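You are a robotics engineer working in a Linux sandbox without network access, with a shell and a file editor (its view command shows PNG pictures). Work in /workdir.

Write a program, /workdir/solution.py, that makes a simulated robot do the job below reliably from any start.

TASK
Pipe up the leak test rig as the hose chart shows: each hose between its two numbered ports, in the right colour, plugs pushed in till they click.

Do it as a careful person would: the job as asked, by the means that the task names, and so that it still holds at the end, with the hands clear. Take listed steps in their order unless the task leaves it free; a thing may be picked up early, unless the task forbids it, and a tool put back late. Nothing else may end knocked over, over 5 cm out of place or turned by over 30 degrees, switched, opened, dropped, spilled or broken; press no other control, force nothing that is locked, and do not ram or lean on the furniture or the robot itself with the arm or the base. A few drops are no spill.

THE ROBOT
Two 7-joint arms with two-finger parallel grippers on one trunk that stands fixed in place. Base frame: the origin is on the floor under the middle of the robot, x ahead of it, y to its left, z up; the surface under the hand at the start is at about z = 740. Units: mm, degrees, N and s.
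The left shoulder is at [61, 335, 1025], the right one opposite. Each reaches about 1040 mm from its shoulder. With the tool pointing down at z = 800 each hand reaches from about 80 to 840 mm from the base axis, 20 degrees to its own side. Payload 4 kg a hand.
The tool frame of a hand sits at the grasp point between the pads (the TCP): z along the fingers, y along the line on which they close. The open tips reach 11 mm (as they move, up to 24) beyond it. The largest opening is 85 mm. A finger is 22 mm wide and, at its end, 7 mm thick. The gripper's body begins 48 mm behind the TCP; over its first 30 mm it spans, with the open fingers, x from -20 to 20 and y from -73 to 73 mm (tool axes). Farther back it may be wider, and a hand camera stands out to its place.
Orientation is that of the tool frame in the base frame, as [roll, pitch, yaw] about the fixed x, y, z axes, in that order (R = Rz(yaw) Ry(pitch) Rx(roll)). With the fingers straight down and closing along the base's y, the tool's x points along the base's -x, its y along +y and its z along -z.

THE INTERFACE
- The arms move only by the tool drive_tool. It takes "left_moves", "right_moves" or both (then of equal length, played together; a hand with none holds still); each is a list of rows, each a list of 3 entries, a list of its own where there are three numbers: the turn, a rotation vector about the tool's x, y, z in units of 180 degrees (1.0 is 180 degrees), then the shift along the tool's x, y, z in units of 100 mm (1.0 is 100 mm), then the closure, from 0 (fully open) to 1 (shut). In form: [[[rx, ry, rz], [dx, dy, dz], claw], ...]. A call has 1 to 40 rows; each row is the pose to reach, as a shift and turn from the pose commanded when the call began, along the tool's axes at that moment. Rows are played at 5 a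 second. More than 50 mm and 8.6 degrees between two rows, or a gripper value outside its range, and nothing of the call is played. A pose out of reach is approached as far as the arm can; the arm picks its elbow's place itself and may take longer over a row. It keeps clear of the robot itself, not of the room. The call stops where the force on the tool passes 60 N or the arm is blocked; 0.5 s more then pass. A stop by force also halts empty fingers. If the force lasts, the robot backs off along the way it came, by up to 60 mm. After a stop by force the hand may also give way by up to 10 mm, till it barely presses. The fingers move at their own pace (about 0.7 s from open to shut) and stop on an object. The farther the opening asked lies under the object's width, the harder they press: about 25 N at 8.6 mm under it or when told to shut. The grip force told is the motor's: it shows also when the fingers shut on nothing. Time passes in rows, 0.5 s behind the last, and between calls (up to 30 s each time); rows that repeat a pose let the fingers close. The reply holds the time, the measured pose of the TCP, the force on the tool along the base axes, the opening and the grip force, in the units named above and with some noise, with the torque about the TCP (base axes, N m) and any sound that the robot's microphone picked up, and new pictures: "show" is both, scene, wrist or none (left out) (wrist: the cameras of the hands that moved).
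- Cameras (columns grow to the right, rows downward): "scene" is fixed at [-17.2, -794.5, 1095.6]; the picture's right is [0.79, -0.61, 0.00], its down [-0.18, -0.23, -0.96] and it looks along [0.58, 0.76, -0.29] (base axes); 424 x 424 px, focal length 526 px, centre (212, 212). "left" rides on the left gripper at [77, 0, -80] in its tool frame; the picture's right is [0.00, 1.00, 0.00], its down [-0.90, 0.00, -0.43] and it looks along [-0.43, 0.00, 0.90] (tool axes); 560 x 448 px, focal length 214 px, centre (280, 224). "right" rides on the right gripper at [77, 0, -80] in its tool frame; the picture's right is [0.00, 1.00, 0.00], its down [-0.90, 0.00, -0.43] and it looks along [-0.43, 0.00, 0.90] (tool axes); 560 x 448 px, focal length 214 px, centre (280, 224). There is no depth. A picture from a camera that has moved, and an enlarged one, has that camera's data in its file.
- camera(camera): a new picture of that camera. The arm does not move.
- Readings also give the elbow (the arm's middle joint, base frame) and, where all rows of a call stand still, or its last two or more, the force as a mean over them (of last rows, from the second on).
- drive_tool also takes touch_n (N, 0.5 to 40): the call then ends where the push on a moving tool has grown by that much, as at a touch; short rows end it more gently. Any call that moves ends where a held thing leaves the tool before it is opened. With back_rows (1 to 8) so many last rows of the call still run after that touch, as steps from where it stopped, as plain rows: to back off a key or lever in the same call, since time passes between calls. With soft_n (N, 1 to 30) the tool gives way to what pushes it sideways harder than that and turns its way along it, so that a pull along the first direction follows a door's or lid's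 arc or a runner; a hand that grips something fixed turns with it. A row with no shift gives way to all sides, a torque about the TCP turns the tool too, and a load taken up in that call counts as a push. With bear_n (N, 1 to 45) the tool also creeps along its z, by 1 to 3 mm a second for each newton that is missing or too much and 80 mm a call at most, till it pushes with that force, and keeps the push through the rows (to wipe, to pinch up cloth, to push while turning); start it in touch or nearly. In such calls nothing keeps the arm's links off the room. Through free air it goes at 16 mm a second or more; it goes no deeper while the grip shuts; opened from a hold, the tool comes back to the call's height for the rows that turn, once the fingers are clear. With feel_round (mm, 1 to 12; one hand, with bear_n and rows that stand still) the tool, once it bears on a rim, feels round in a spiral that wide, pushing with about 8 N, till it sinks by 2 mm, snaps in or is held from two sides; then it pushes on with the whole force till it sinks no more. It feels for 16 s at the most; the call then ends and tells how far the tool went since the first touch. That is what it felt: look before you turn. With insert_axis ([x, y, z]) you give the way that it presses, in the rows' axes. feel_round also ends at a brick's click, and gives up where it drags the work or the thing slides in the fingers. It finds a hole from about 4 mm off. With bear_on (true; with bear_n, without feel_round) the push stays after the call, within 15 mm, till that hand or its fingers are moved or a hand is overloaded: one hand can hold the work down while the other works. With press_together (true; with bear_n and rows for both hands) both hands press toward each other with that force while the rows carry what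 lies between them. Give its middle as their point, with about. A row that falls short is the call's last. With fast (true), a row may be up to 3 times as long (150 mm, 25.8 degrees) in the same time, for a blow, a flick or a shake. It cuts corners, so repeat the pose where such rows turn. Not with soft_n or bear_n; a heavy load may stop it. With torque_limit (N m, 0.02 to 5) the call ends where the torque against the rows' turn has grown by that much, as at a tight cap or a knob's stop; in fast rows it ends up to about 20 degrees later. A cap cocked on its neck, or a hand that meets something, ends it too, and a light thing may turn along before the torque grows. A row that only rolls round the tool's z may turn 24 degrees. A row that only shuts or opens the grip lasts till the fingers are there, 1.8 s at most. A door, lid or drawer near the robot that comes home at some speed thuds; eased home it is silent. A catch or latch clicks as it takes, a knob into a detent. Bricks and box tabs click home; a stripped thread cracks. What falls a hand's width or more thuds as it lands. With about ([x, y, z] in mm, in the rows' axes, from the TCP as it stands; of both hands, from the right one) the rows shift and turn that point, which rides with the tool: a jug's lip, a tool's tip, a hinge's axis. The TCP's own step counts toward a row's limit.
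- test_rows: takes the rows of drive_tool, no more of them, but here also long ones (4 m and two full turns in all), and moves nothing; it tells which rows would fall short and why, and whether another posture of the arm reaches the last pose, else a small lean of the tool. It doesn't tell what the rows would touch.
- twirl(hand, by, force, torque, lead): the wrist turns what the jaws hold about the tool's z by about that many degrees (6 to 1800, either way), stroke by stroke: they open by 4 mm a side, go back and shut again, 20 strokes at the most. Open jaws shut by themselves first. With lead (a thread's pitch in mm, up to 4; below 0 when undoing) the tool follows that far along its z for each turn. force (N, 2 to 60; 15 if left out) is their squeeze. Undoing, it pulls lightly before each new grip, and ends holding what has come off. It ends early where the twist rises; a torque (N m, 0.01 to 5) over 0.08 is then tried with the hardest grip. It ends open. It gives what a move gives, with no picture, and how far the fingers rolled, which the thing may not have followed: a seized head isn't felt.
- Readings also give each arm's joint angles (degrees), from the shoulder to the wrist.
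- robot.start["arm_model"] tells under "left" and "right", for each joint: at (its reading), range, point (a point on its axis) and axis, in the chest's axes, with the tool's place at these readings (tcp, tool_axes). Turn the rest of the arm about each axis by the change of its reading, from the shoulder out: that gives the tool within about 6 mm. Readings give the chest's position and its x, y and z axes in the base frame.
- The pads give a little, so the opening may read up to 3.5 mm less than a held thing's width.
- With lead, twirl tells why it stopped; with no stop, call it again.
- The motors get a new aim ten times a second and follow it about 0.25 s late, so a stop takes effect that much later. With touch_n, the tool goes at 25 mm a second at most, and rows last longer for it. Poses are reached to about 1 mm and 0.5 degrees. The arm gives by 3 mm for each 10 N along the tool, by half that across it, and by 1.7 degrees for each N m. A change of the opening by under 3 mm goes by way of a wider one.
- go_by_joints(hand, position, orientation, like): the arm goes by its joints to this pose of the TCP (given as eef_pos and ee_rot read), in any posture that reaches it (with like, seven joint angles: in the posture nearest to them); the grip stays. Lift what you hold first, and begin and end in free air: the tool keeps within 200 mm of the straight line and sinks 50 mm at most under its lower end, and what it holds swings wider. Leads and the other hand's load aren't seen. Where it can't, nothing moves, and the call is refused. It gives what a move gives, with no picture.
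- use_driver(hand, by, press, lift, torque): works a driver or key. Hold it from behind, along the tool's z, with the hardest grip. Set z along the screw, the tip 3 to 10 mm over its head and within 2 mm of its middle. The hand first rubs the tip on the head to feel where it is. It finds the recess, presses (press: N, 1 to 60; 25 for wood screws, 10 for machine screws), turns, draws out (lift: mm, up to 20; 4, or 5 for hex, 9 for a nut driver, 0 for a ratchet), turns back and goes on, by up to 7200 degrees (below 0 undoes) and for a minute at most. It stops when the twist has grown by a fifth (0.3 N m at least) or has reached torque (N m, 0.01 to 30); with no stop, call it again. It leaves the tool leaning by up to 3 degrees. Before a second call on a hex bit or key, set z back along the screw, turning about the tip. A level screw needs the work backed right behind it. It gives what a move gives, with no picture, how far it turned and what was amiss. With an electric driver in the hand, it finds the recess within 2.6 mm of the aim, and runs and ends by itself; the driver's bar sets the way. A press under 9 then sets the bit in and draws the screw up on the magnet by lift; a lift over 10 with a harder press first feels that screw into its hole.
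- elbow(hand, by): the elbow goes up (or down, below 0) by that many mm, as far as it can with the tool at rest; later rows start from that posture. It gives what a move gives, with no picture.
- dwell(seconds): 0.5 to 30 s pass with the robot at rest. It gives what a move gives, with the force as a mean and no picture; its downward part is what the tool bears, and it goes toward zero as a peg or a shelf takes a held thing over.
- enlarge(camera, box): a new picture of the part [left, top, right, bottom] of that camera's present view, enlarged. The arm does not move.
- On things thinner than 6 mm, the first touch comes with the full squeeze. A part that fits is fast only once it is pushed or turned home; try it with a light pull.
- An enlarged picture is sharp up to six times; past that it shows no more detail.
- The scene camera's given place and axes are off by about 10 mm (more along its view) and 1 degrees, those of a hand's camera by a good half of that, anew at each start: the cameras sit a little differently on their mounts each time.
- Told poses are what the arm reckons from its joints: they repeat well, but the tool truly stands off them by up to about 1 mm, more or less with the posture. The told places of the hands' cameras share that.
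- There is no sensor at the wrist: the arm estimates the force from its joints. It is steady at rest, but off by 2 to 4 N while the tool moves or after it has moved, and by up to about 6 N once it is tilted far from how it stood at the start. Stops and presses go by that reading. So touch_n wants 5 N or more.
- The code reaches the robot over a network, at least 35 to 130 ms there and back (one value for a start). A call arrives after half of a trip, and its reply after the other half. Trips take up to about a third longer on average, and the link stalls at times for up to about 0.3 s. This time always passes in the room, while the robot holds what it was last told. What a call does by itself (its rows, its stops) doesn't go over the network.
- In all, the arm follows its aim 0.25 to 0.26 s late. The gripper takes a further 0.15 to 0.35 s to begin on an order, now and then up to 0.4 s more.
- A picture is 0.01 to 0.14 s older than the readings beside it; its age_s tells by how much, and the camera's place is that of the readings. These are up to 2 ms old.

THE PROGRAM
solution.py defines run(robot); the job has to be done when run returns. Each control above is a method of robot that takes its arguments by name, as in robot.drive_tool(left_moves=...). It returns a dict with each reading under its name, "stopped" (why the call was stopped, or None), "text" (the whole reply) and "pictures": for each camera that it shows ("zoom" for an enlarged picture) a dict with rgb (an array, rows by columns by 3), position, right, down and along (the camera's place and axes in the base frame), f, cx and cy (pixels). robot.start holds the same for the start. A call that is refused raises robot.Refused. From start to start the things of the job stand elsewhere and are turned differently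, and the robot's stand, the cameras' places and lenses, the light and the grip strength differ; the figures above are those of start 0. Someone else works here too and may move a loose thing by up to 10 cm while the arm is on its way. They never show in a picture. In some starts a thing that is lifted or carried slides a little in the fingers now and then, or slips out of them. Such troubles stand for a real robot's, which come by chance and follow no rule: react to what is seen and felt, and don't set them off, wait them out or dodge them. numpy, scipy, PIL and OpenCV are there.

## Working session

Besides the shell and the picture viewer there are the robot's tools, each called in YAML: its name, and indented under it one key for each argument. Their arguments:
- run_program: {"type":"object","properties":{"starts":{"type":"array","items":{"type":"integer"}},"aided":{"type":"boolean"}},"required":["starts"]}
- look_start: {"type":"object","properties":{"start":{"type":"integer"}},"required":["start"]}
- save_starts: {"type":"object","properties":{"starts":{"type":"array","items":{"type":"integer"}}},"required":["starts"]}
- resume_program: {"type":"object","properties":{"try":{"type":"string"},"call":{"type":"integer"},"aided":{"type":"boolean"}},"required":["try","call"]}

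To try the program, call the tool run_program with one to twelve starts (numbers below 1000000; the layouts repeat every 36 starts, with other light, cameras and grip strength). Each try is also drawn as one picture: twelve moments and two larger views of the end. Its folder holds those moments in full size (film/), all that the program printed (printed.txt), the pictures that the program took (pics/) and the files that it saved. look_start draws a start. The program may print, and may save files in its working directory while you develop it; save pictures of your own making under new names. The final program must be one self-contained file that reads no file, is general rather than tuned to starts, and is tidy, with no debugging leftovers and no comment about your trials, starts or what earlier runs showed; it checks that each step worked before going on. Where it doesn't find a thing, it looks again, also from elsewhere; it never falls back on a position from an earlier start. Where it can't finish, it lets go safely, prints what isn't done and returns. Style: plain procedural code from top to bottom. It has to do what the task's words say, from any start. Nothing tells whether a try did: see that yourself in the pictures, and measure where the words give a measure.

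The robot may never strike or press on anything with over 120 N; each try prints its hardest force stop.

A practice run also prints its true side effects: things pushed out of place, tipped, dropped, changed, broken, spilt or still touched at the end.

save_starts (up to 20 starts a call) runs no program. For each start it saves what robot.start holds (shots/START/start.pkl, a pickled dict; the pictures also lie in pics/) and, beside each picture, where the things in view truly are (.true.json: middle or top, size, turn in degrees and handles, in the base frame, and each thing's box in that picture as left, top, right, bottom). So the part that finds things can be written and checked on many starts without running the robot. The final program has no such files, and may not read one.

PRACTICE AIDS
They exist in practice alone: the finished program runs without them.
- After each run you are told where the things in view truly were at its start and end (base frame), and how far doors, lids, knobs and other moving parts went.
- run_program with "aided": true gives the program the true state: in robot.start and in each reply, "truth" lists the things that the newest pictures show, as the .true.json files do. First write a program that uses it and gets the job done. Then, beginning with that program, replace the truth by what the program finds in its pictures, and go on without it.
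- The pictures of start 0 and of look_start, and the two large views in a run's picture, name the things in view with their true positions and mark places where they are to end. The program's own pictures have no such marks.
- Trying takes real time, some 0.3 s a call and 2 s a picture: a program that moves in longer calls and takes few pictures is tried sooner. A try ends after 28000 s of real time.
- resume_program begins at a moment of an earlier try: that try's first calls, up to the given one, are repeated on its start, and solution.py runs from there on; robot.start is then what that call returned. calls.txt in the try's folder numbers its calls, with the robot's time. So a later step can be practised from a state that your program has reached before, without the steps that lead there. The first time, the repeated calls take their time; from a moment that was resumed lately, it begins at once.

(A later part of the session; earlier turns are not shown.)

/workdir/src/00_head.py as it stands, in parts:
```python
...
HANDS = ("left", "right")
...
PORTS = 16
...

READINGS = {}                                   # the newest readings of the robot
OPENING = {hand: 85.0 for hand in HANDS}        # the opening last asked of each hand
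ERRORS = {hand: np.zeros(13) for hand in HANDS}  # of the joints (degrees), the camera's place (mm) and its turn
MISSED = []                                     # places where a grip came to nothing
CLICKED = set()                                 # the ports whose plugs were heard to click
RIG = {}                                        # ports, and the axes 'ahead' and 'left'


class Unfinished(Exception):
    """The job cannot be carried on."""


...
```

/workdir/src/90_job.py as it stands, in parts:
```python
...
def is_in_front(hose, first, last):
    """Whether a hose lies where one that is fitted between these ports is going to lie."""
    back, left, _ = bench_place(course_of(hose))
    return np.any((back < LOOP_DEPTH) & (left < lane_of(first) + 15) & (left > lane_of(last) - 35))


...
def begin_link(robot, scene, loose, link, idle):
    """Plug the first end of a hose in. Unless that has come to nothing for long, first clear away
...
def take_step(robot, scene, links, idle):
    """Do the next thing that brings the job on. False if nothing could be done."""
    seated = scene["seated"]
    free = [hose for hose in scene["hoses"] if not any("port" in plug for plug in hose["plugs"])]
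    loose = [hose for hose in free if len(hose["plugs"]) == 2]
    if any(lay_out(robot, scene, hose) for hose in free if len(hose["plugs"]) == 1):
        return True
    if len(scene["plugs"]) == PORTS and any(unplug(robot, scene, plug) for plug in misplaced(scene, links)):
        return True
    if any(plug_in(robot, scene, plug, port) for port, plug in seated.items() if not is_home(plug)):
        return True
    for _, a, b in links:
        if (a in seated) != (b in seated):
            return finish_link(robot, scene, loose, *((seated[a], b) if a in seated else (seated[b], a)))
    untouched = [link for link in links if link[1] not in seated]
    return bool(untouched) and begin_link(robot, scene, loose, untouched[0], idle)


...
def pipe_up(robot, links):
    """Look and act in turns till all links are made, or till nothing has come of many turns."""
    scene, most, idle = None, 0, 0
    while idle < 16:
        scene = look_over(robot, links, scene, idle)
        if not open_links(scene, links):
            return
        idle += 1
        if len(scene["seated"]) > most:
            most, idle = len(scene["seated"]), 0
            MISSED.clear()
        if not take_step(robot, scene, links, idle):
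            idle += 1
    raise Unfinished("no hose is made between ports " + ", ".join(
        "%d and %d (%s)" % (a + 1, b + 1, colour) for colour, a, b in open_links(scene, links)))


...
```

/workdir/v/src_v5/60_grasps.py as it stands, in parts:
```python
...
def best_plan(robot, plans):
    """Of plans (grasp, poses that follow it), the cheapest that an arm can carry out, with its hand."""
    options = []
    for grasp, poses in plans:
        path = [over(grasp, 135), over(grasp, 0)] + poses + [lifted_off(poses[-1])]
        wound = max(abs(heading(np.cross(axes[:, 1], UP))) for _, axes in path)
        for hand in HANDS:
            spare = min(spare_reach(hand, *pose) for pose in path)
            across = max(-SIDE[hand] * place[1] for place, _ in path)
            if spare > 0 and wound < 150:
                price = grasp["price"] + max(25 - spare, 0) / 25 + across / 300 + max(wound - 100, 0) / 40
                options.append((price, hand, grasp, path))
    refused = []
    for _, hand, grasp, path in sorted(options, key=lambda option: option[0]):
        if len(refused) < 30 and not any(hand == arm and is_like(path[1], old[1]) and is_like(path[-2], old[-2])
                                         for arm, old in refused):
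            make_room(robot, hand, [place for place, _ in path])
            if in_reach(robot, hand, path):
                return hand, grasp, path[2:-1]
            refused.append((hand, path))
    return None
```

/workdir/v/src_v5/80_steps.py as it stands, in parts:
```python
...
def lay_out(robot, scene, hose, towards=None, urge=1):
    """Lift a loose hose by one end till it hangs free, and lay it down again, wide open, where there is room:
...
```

```bash
cd /workdir; cat src/52_plugs.py src/54_hoses.py src/56_scene.py src/70_handling.py
```

```text
# ---------------------------------------------------------------- plugs

def plug_axes(nose, up=UP):
    """Columns: along the nose, to the side, and up."""
    side = unit(np.cross(up, nose))
    return np.array([nose, side, np.cross(nose, side)]).T


def plug_points(plug, along):
    """Points of a plug's axis, so far ahead of its middle."""
    return plug["middle"] + np.multiply.outer(along, plug["nose"])


def outline_of(view, plug, axes):
    """Points on the edge of a plug's coloured body as the view has it, in the plug's own axes,
    and the outward normals there in the picture."""
    middle, angles = plug["middle"], np.radians(np.arange(0, 360, 60) + plug.get("roll", 0))
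    corners = np.array([[end, CORNER * np.sin(a), CORNER * np.cos(a)] for end in (-BODY, BODY) for a in angles])
    pixels = project(view, middle + corners @ axes.T)
    hull = cv2.convexHull(pixels.astype(np.float32), returnPoints=False).ravel()
    points, normals = [], []
    for a, b in zip(hull, np.roll(hull, -1)):
        if "roll" in plug:
            parts = np.array([0.9, 0.93, 0.96]) if a // 6 != b // 6 else np.linspace(0.15, 0.85, 7)
            parts = 1 - parts if a // 6 > b // 6 else parts
        else:
            parts = np.linspace(0.1, 0.9, 9) if a // 6 != b // 6 else np.array([0.3, 0.7])
        points += [corners[a] + part * (corners[b] - corners[a]) for part in parts]
        normals += [unit(pixels[b] - pixels[a] + 1e-6)[::-1] * [1, -1]] * len(parts)
    points, normals = np.array(points), np.array(normals)
    eye = (camera_pose(view)[0] - middle) @ axes
    across = unit(np.cross([1, 0, 0], eye))
    clear = (points[:, 0] > -BODY + 0.1) | (np.abs(points @ across) > 5.5) | (eye[0] > -BODY)
    points, normals = points[clear], normals[clear]
    if eye[0] < -BODY - 10:
        arc = np.radians([-50, -25, 0, 25, 50])[:, None]
        spokes = np.cos(arc) * np.cross(across, [1, 0, 0]) + np.sin(arc) * across
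        base, inner = ([-BODY, 0, 0] + radius * spokes for radius in (4.9, 3.9))
        ends = project(view, middle + np.array([base, inner - [0.5, 0, 0]]) @ axes.T)
        points, normals = np.r_[points, base], np.r_[normals, unit(ends[1] - ends[0])]
    return points, normals


def edge_sightings(view, plug, axes, reach):
    """Where the view shows the edges of a plug, within reach (mm) of where they are expected."""
    points, normals = outline_of(view, plug, axes)
    pixels = project(view, plug["middle"] + points @ axes.T)
    place, camera = camera_pose(view)
    scale = view["f"] / max((plug["middle"] - place) @ camera[:, 2], 1)
    core = sample(view["rgb"], project(view, plug_points(plug, np.arange(-12, 13, 3.0))))
    full = max(np.percentile(purity(core, plug["colour"]), 70), 0.22)
    offsets, seen = find_edges(view, pixels, normals, max(1.5, reach * scale),
                               lambda rgb: purity(rgb, plug["colour"]) / full * 1.2)
    return view, points[seen], normals[seen], (pixels + offsets[:, None] * normals)[seen], len(points)


def fit_plug(views, plug, reaches=(3.0, 1.5), up=UP, doubt=(4, 4, 4, 1, 12, 12)):
    """Fit a plug's body to its edges in the views. The doubt about the first guess is given along,
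    across and up in mm, and for roll, pitch and yaw in degrees. 'support' is the share of edges that fit."""
    first, frame = plug["middle"], plug_axes(plug["nose"], up)

    def pose(x):
        return first + frame @ x[:3], frame @ turn(x[3:])

    def misfit(x):
        middle, axes = pose(x)
        gaps = [np.sum((project(view, middle + points @ axes.T) - pixels) * normals, axis=1)
                / (0.25 + view["f"] / 4000) for view, points, normals, pixels, _ in sightings]
        return np.concatenate(gaps + [x / doubt])

    x = np.zeros(6)
    for reach in reaches:
        sightings = [edge_sightings(view, plug, pose(x)[1], reach) for view in views]
        fit = least_squares(misfit, x, loss="cauchy", f_scale=2.0, max_nfev=12)
        x = fit.x
        plug = dict(plug, middle=pose(x)[0], nose=pose(x)[1][:, 0])
    expected = sum(sighting[4] for sighting in sightings)
    return dict(plug, support=np.sum(np.abs(fit.fun[:-6]) < 2.5) / max(expected, 1))


def views_of(views, point):
    """The views that show a point clear of the picture's edge and of the fingers."""
    return [view for view in views if np.all(np.abs(project(view, point) - [280, 132]) < [265, 120])]


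def plug_likeness(volumes, colour, voxels, nose):
    """How much the voxels look like the middle of a plug with its cone and the start of its hose."""
    own, black = volumes[colour], volumes["black"]
    marks = [(own, 1 / 15, along, side) for along in (-13, -7, 0, 7, 13) for side in (-5, 0, 5)]
    marks += [(own, -0.4, -20, 0), (black, 0.2, -19, 0), (black, 0.2, -21, 0), (own, 0.15, -28, 0),
              (own, 0.15, -34, 0), (own, -0.15, 21, -3), (own, -0.15, 21, 3), (own, -0.1, -27, -8),
              (own, -0.1, -27, 8), (own, -0.1, 0, -11), (own, -0.1, 0, 11)]
    offsets = np.rint([[*mark[2:], 0] for mark in marks] @ plug_axes(nose).T / CELL) @ [GRID[1] * GRID[2], GRID[2], 1]
    return sum(weight * volume.take(voxels + int(offset), mode="clip")
               for (volume, weight, _, _), offset in zip(marks, offsets))


def plug_guesses(volumes, colour):
    """Poses at which the voxels look like a plug; the likeliest first."""
    voxels = np.flatnonzero(ndimage.uniform_filter(volumes[colour], (4, 4, 1)) > 0.72)
    back, _, height = bench_place(place_of(voxels))
    possible = (back > 10) & (height > 5) & (height < 62)
    voxels, height = voxels[possible], height[possible]
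    best, noses = np.zeros(len(voxels)), np.zeros((len(voxels), 3))
    for yaw, pitch in itertools.product(range(0, 360, 10), (0, -14, 14, -28, 28, -42, -56)):
        nose = level(yaw) * np.cos(np.radians(pitch)) + UP * np.sin(np.radians(pitch))
        score = plug_likeness(volumes, colour, voxels, nose) - abs(pitch) / 400 - height / 300
        noses[score > best] = nose
        best = np.maximum(best, score)
    order = np.argsort(-best)[:np.sum(best > 0.8)]
    return [{"colour": colour, "middle": middle, "nose": nose, "score": score}
            for middle, nose, score in zip(place_of(voxels[order]), noses[order], best[order])]


def overlap(plug, other):
    """Whether two plugs would take up the same room."""
    along = np.array([-20.0, -12, -4, 4, 12])
    gaps = plug_points(plug, along)[:, None] - plug_points(other, along)
    return np.sum(np.linalg.norm(gaps * [1, 1, 0.6], axis=-1).min(1) < 9) >= 2


def loose_plugs(views, volumes, colour, seated, count):
    """Up to count plugs of a colour that lie about."""
    found, guesses = [], plug_guesses(volumes, colour)
    for other in seated:
        guesses = [guess for guess in guesses if not overlap(guess, other)]
    for _ in range(count + 3):
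        if guesses:
            found.append(fit_plug(views_of(views, guesses[0]["middle"]), guesses[0]))
            guesses = [guess for guess in guesses[1:] if not overlap(guess, guesses[0])]
    plugs = []
    for plug in sorted(found, key=lambda plug: -plug["score"] - plug["support"]):
        if plug["score"] + plug["support"] > 1.55 and not any(overlap(plug, other) for other in plugs + seated):
            plugs.append(plug)
    return plugs[:count]


def plug_in_port(views, volumes, port):
    """The plug that sticks in a port, with how far it stands 'out' of its seat; or None."""
    middles = RIG["ports"][port] - np.multiply.outer(BODY + np.arange(0, NOSE, 2), RIG["ahead"])
    scores = np.array([plug_likeness(volumes, colour, voxel_of(middles), RIG["ahead"]) for colour in COLOURS])
    colour, place = np.unravel_index(scores.argmax(), scores.shape)
    if scores.max() < 0.8:
        return None
    plug = {"colour": COLOURS[colour], "middle": middles[place], "nose": RIG["ahead"], "score": scores.max()}
    plug = fit_plug(views_of(views, plug["middle"]), plug, doubt=(4, 0.2, 0.15, 5, 1, 1))
    out = bench_place(plug["middle"])[0] - BODY
    return dict(plug, port=port, out=out) if plug["score"] + plug["support"] > 1.3 else None


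# ---------------------------------------------------------------- hoses

STRIDE = 5.0    # between the points of a traced hose


def half_traces(own, plug):
    """Likely courses of the first half of a plug's hose: their points, last directions and costs."""
    bends = np.array([(a, b) for a in range(-24, 25, 8) for b in range(-24, 25, 8) if np.hypot(a, b) < 25
                      and (a == 0 or b == 0 or np.hypot(a, b) < 12 or abs(a) == abs(b))], float)
    stiffness = 0.12 * np.sum(bends ** 2, axis=1) / 100
    paths = plug_points(plug, np.array([[-BODY - CONE]]))
    ways, costs = -plug["nose"][None], np.zeros(1)
    for _ in range(round(HOSE_LENGTH / 2 / STRIDE)):
        side = unit(np.cross(ways, UP) + 1e-6)
        turned = unit(ways[:, None] + np.radians(bends) @ np.stack([side, np.cross(side, ways)], 1))
        ends = paths[:, -1:] + STRIDE * turned
        back, _, height = bench_place(ends - HOSE_RADIUS * UP)
        totals = (costs[:, None] + stiffness + 2 * (1 - own.take(voxel_of(ends)))
                  + np.abs(height) / 300 + 0.3 * ((height < -2) & (back < EDGE))).ravel()
        turned, ends = turned.reshape(-1, 3), ends.reshape(-1, 3)
        order = np.argsort(totals)[:4000]
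        states = np.rint(np.c_[ends[order] / [3, 3, 5], turned[order] * 3]) @ 509.0 ** np.arange(6)[::-1]
        kept = order[np.sort(np.unique(states, return_index=True)[1])[:700]]
        paths = np.concatenate([paths[kept // len(bends)], ends[kept, None]], 1)
        ways, costs = turned[kept], totals[kept]
    return paths, ways, costs


def join(first, second):
    """The best whole hose that two plugs' half traces make: its cost and its points."""
    gaps = second[0][None, :, -1] - first[0][:, None, -1]
    along = np.einsum("ijk,ik->ij", gaps, first[1])
    across = np.sum(gaps ** 2, axis=-1) - along ** 2
    misfit = across / 12 + along ** 2 / 50 + 12 * (1 + first[1] @ second[1].T)
    costs = first[2][:, None] + second[2] + np.minimum(misfit, 30)
    a, b = np.unravel_index(costs.argmin(), costs.shape)
    points = ndimage.gaussian_filter1d(np.r_[first[0][a], second[0][b, -2::-1]], 0.8, 0, mode="nearest")
    run = np.r_[0, np.cumsum(np.linalg.norm(np.diff(points, axis=0), axis=1))]
    even = np.linspace(0, run[-1], len(points))
    return costs[a, b], np.array([np.interp(even, run, values) for values in points.T]).T


def pairings(items):
    """All ways to take the items in pairs; of an odd number, one is left over."""
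    if len(items) < 2:
        yield []
        return
    if len(items) % 2:
        yield from pairings(items[1:])
    for other in items[1:]:
        for rest in pairings([item for item in items[1:] if item != other]):
            yield [(items[0], other)] + rest


def trace_hoses(own, plugs, surcharge):
    """Pair the plugs of one colour by following their hoses; surcharge(a, b) adds what else is known.

    Each hose has its plugs, its points, and the margin by which it beats other pairings.
    A plug that is left over makes a hose with one plug and half its points."""
    own = own.copy()
    body = np.mgrid[-BODY:BODY:1.5, -6:6.1:1.5, -6:6.1:1.5].reshape(3, -1).T
    for plug in plugs:
        own.put(voxel_of(plug["middle"] + body @ plug_axes(plug["nose"]).T), 0.3)
    halves = [half_traces(own, plug) for plug in plugs]
    joined = {pair: join(halves[pair[0]], halves[pair[1]])
              for pair in itertools.combinations(range(len(plugs)), 2)}

    def cost_of(pairing):
        shared = sum(np.sum(cKDTree(joined[a][1]).query(joined[b][1])[0] < 3.5)
                     for a, b in itertools.combinations(pairing, 2))
        return 0.5 * shared + sum(joined[a, b][0] + surcharge(plugs[a], plugs[b]) for a, b in pairing)

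    ranked = sorted((cost_of(pairing), pairing) for pairing in pairings(list(range(len(plugs)))))
    least, best = ranked[0]
    hoses = [{"colour": plugs[0]["colour"], "plugs": [plugs[k] for k in pair], "points": joined[pair][1],
              "margin": min([cost - least for cost, pairing in ranked if pair not in pairing] + [99])}
             for pair in best]
    return hoses + [{"colour": plug["colour"], "plugs": [plug], "points": halves[k][0][0], "margin": 0}
                    for k, plug in enumerate(plugs) if not any(k in pair for pair in best)]


# ---------------------------------------------------------------- the whole scene

def obstacles(volumes, plugs, hoses):
    """Balls that fill all that lies on the bench: rows of x, y, z, radius."""
    box = np.r_[np.mgrid[-BODY:BODY + 1:4, -6.5:7:6.5, 0:8:7].reshape(3, -1).T,
                [[along, 0, 2] for along in (-23, -20, 19, 22, 25, 28)]]
    parts = [np.c_[plug["middle"] + box @ plug_axes(plug["nose"]).T, np.where(np.abs(box[:, 0]) > BODY, 2, 1)]
             for plug in plugs]
    for hose in hoses:
        points = np.r_[hose["points"], (hose["points"][1:] + hose["points"][:-1]) / 2]
        parts.append(np.c_[points, np.full(len(points), HOSE_RADIUS)])
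    known = np.concatenate(parts + [np.zeros((1, 4))])
    filled = np.max([ndimage.uniform_filter(volumes[colour], (2, 2, 1)) for colour in COLOURS], axis=0)
    rest = place_of(np.flatnonzero(filled > 0.9))
    back, _, height = bench_place(rest)
    rest = rest[(back > 30) & (height > 2) & (height < 16)]
    rest = rest[cKDTree(known[:, :3] * [1, 1, 0.4]).query(rest * [1, 1, 0.4])[0] > 7]
    return np.r_[known, np.c_[rest, np.ones(len(rest))]]


def understand(views, links, before=None):
    """Plugs and hoses as the views show them. A loose plug that has lain still since the scene before
    is unlikely to belong to one that has been seated since."""
    volumes = carve(views)
    seated = {port: plug for port in range(PORTS) for plug in [plug_in_port(views, volumes, port)] if plug}
    finished = [{a, b} for _, a, b in links if a in seated and b in seated]
    earlier = before["plugs"] if before else []

    def surcharge(first, second):
        ports = {plug["port"] for plug in (first, second) if "port" in plug}
        if any(ports & link for link in finished):
            return 0 if ports in finished else 10
        return 12 * (bool(ports) and first["still"] != second["still"])

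    plugs, hoses = [], []
    for colour in COLOURS:
        own = [plug for plug in seated.values() if plug["colour"] == colour]
        count = 2 * sum(link[0] == colour for link in links) - len(own)
        own += loose_plugs(views, volumes, colour, own, max(count, 0))
        for plug in own:
            plug["still"] = any(np.linalg.norm(plug["middle"] - old["middle"]) < 4 for old in earlier)
        plugs += own
        hoses += trace_hoses(volumes[colour], own, surcharge)
    return {"views": views, "seated": seated, "plugs": plugs, "hoses": hoses,
            "balls": obstacles(volumes, plugs, hoses)}


def hover(robot, places):
    """Bring both hands to these places, pointing down; an arm that is wound up goes by its joints."""
    poses = {hand: (place, attitude(SIDE[hand] * max(SIDE[hand] * heading(place - SHOULDER[hand]), 0)))
             for hand, place in zip(HANDS, places)}
    move_hands(robot, {hand: [pose] for hand, pose in poses.items()})
    for hand, pose in poses.items():
        if not (has_arrived(hand, pose) or move(robot, hand, pose)) or is_wound(hand):
            unwind(robot, hand, pose)


def survey(robot, links, before, shift):
    """Look over the whole bench with both hands; shift moves the viewpoints sideways."""
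    rows = [(300, 225, 0), (190, 235, 0), (75, 185, 10)]
    sides = [(350, -120), (120, -350)]
    if sum(bench_place(tool_pose(hand)[0])[1] for hand in HANDS) < 0:
        sides.reverse()
    hover(robot, [on_bench(300, left + shift, 225) for left in sides[0]])
    views = []
    for lefts, order in zip(sides, (rows, rows[::-1])):
        for back, height, lean in order:
            views += look_with_both(robot, [on_bench(back, left + shift, height) for left in lefts],
                                    attitude(0, lean))
    return understand(views, links, before)


# ---------------------------------------------------------------- handling

def is_still_there(robot, hand, grasp):
    """Whether the hand, hovering over a grasp, sees what it is to grip."""
    view = look(robot, hand)
    shown = cv2.dilate(purity(view["rgb"], grasp["colour"]), np.ones((3, 3)))
    return np.mean(sample(shown, project(view, grasp["marks"])) > 0.2) > 0.55


def holds(hand, grasp):
    return grasp["widths"][0] < READINGS[hand + "_grip_width"] < grasp["widths"][1]


def grip(robot, hand, grasp):
    """Go down to a grasp and shut the fingers. True if they hold what they should."""
    OPENING[hand] = grasp["opening"]
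    if not move(robot, hand, over(grasp, 135)) or not move(robot, hand, over(grasp, 45), step=32, rest=1):
        return False
    if not is_still_there(robot, hand, grasp):
        return False
    move(robot, hand, over(grasp, 20), over(grasp, 0), step=5, touch_n=9)
    short = (grasp["place"] - tool_pose(hand)[0]) @ grasp["axes"][:, 2]
    if short > 5:
        return False
    if READINGS["stopped"]:
        move(robot, hand, over(grasp, max(short, 0) + 1.5))
    set_opening(robot, hand, 0)
    return holds(hand, grasp)


def let_go(robot, hand, opening=24):
    """Open the fingers and lift the hand clear. What is still held high up is first brought down."""
    if OPENING[hand] < 10:
        back, left, height = bench_place(tool_pose(hand)[0])
        if height > 110 and READINGS[hand + "_grip_width"] > 2:
            move(robot, hand, (on_bench(np.clip(back, 80, 230), left, 60), tool_pose(hand)[1]), touch_n=12)
        set_opening(robot, hand, opening)
    place, axes = tool_pose(hand)
    above, _ = lifted_off((place, axes))
    if not move(robot, hand, (place - 15 * axes[:, 2], axes), (place - 40 * axes[:, 2], axes), (above, axes)):
        back, left, height = bench_place(above)
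        move(robot, hand, (on_bench(np.clip(back, 100, 300), left, height), axes))
    OPENING[hand] = 85


def carry(robot, plan):
    """Grip as planned and go through the plan's poses, letting a hose that hangs free come to rest
    before it is lowered. True if the hand arrives with its load."""
    hand, grasp, poses = plan
    heights = np.array([place[2] - TABLE for place, _ in poses])
    top = np.flatnonzero(heights > heights.max() - 1)[-1]
    arrived = grip(robot, hand, grasp)
    if arrived and heights[top] > 200:
        arrived = move(robot, hand, *poses[:top + 1], step=36, ease=True)
        READINGS.update(robot.dwell(seconds=2.5))
        poses = poses[top + 1:]
    if arrived and move(robot, hand, *poses, step=24, rest=1, ease=True) and holds(hand, grasp):
        return True
    MISSED.append(grasp["point"])
    return False


def seen_from(pose, plug):
    """A plug in the axes of a tool at this pose."""
    return dict(plug, middle=(plug["middle"] - pose[0]) @ pose[1], nose=plug["nose"] @ pose[1])


def centred(held):
    """A held plug as it lies when the fingers have shut on it."""
    return dict(held, middle=held["middle"] * [1, 0, 1], nose=unit(held["nose"] * [1, 0, 1]))


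def placed_plug(hand, held):
    place, axes = tool_pose(hand)
    return dict(held, middle=place + axes @ held["middle"], nose=axes @ held["nose"])


def tool_for(held, middle, pitch=0.0):
    """The tool's pose that has the held plug at middle, pointing at the rig with its nose up by pitch."""
    nose = turn(-pitch * RIG["left"]) @ RIG["ahead"]
    axes = plug_axes(nose) @ plug_axes(held["nose"], np.cross(held["nose"], [0, 1, 0])).T
    return middle - axes @ held["middle"], axes


def before_port(port, gap):
    """Where a plug's middle is when its nose is gap short of the port."""
    return port - (BODY + NOSE + gap) * RIG["ahead"]


def inspect_held(robot, hand, held, grey):
    """Measure how a plug sits in the fingers, where it may have slid; gives it and the picture.
    The picture tells little of its distance, so a plug that shows where it should is taken to be as far."""
    plug = placed_plug(hand, centred(held))
    plug["roll"] = 30 * (READINGS[hand + "_grip_width"] > 15.3)
    view = look_closely(robot, hand, np.array([280, 280]), 3.5, grey)
    side = tool_pose(hand)[1][:, 1]
    fits = []
    for along, rise, pitch in itertools.product((0, -8, 8), (0, -6, 6), (0, -18, 18)):
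        nose = turn(pitch * side) @ plug["nose"]
        guess = dict(plug, middle=plug_points(plug, along) + rise * UP, nose=nose)
        fits.append(fit_plug([view], guess, (6, 3, 1.5, 0.8), np.cross(nose, side), (3, 1, 3, 10, 8, 0.2)))
        if fits[-1]["support"] > 0.7:
            break
    best = max(fits, key=lambda fit: fit["support"] + 0.1 * (fit is fits[0]))
    ray, slide = unit(plug["middle"] - camera_pose(view)[0]), best["middle"] - plug["middle"]
    if abs(slide @ np.cross(ray, side)) < 2.5:
        best["middle"] = best["middle"] - (slide @ ray) * unit(best["middle"] - camera_pose(view)[0])
    return seen_from(tool_pose(hand), best), view


def push(robot, hand, pose):
    """Push towards a pose till the force stops the hand. True if a click was heard.
    Where nothing stops it, the aim is taken back by what the hand lags, so that it presses no more."""
    move(robot, hand, pose, step=3, touch_n=24)
    clicked = "snap" in READINGS["text"]
    if not READINGS["stopped"]:
        place, axes = tool_pose(hand)
        move(robot, hand, (2 * place - pose[0], axes))
    return clicked or "snap" in READINGS["text"]


def insert(robot, hand, grasp, held, number, grey):
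    """Push the held plug into a port till it clicks; where it meets the rim, try a little off."""
    port = RIG["ports"][number]
    for lift, aside in ((1.5, 0), (1.5, 0), (-1.5, 0), (4.5, 0), (-4.5, 0), (1.5, 2.5), (1.5, -2.5)):
        for _ in range(3):
            held, view = inspect_held(robot, hand, held, grey)
            ready = tool_for(held, before_port(port, 14))
            if angle_between(ready[1], tool_pose(hand)[1]) < 6:
                break
            move(robot, hand, ready, step=8, rest=1)
        pixel = ring_pixel(view, port, RIG["left"], 4)
        if pixel is not None:
            port = meet_plane(view, pixel, port, RIG["ahead"])
        aim = port + lift * UP + aside * RIG["left"]
        if not move(robot, hand, tool_for(held, before_port(aim, 5)), step=6, rest=1) or not holds(hand, grasp):
            return False
        if push(robot, hand, tool_for(held, before_port(aim, -NOSE - 16))):
            CLICKED.add(number)
            return True
        move(robot, hand, tool_for(held, before_port(port, 14)), step=8, rest=1)
        if not holds(hand, grasp):
            return False
    return False
```

```bash
cd /workdir; cp -r src v/src_v6; python3 - <<'EOF'
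import re
p='src/60_grasps.py'; s=open(p).read()
s=s.replace("            if spare > 0 and wound < 150:\n","            if spare > 0:\n")
open(p,'w').write(s)
p='src/90_job.py'; s=open(p).read()
old='''    loose = [hose for hose in free if len(hose["plugs"]) == 2]
    if any(lay_out(robot, scene, hose) for hose in free if len(hose["plugs"]) == 1):
        return True
'''
new='''    loose = [hose for hose in free if len(hose["plugs"]) == 2]
    half_seen = [hose for hose in free if len(hose["plugs"]) == 1]
    if any(lay_out(robot, scene, hose) for hose in half_seen if is_in_front(hose, 0, PORTS - 1)):
        return True
'''
assert old in s; s=s.replace(old,new)
old='''    return bool(untouched) and begin_link(robot, scene, loose, untouched[0], idle)
'''
new='''    return (any(begin_link(robot, scene, loose, link, idle) for link in untouched[:1])
            or any(lay_out(robot, scene, hose) for hose in half_seen))
'''
assert old in s; s=s.replace(old,new)
old='''        if not take_step(robot, scene, links, idle):
'''
new='''        if len(scene["plugs"]) < PORTS - 4 or not take_step(robot, scene, links, idle):
'''
assert old in s; s=s.replace(old,new)
open(p,'w').write(s)
p='src/00_head.py'; s=open(p).read()
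old=s[s.index('READINGS = {}'):s.index('class Unfinished')]
new='''READINGS = {}                                     # the newest readings of the robot
OPENING = {hand: 85.0 for hand in HANDS}          # the opening last asked of each hand
ERRORS = {hand: np.zeros(13) for hand in HANDS}   # of the joints (degrees), the camera's place (mm) and its turn
MISSED = []                                       # places where a grip came to nothing
CLICKED = set()                                   # the ports whose plugs were heard to click
RIG = {}                                          # ports, and the axes 'ahead' and 'left'


'''
s=s.replace(old,new); open(p,'w').write(s)
EOF
./mk.sh; cp -r src v/src_v7; ls runs | tail -5
```

```text
027_start129
027_start13
027_start139
027_start141
027_start3
```

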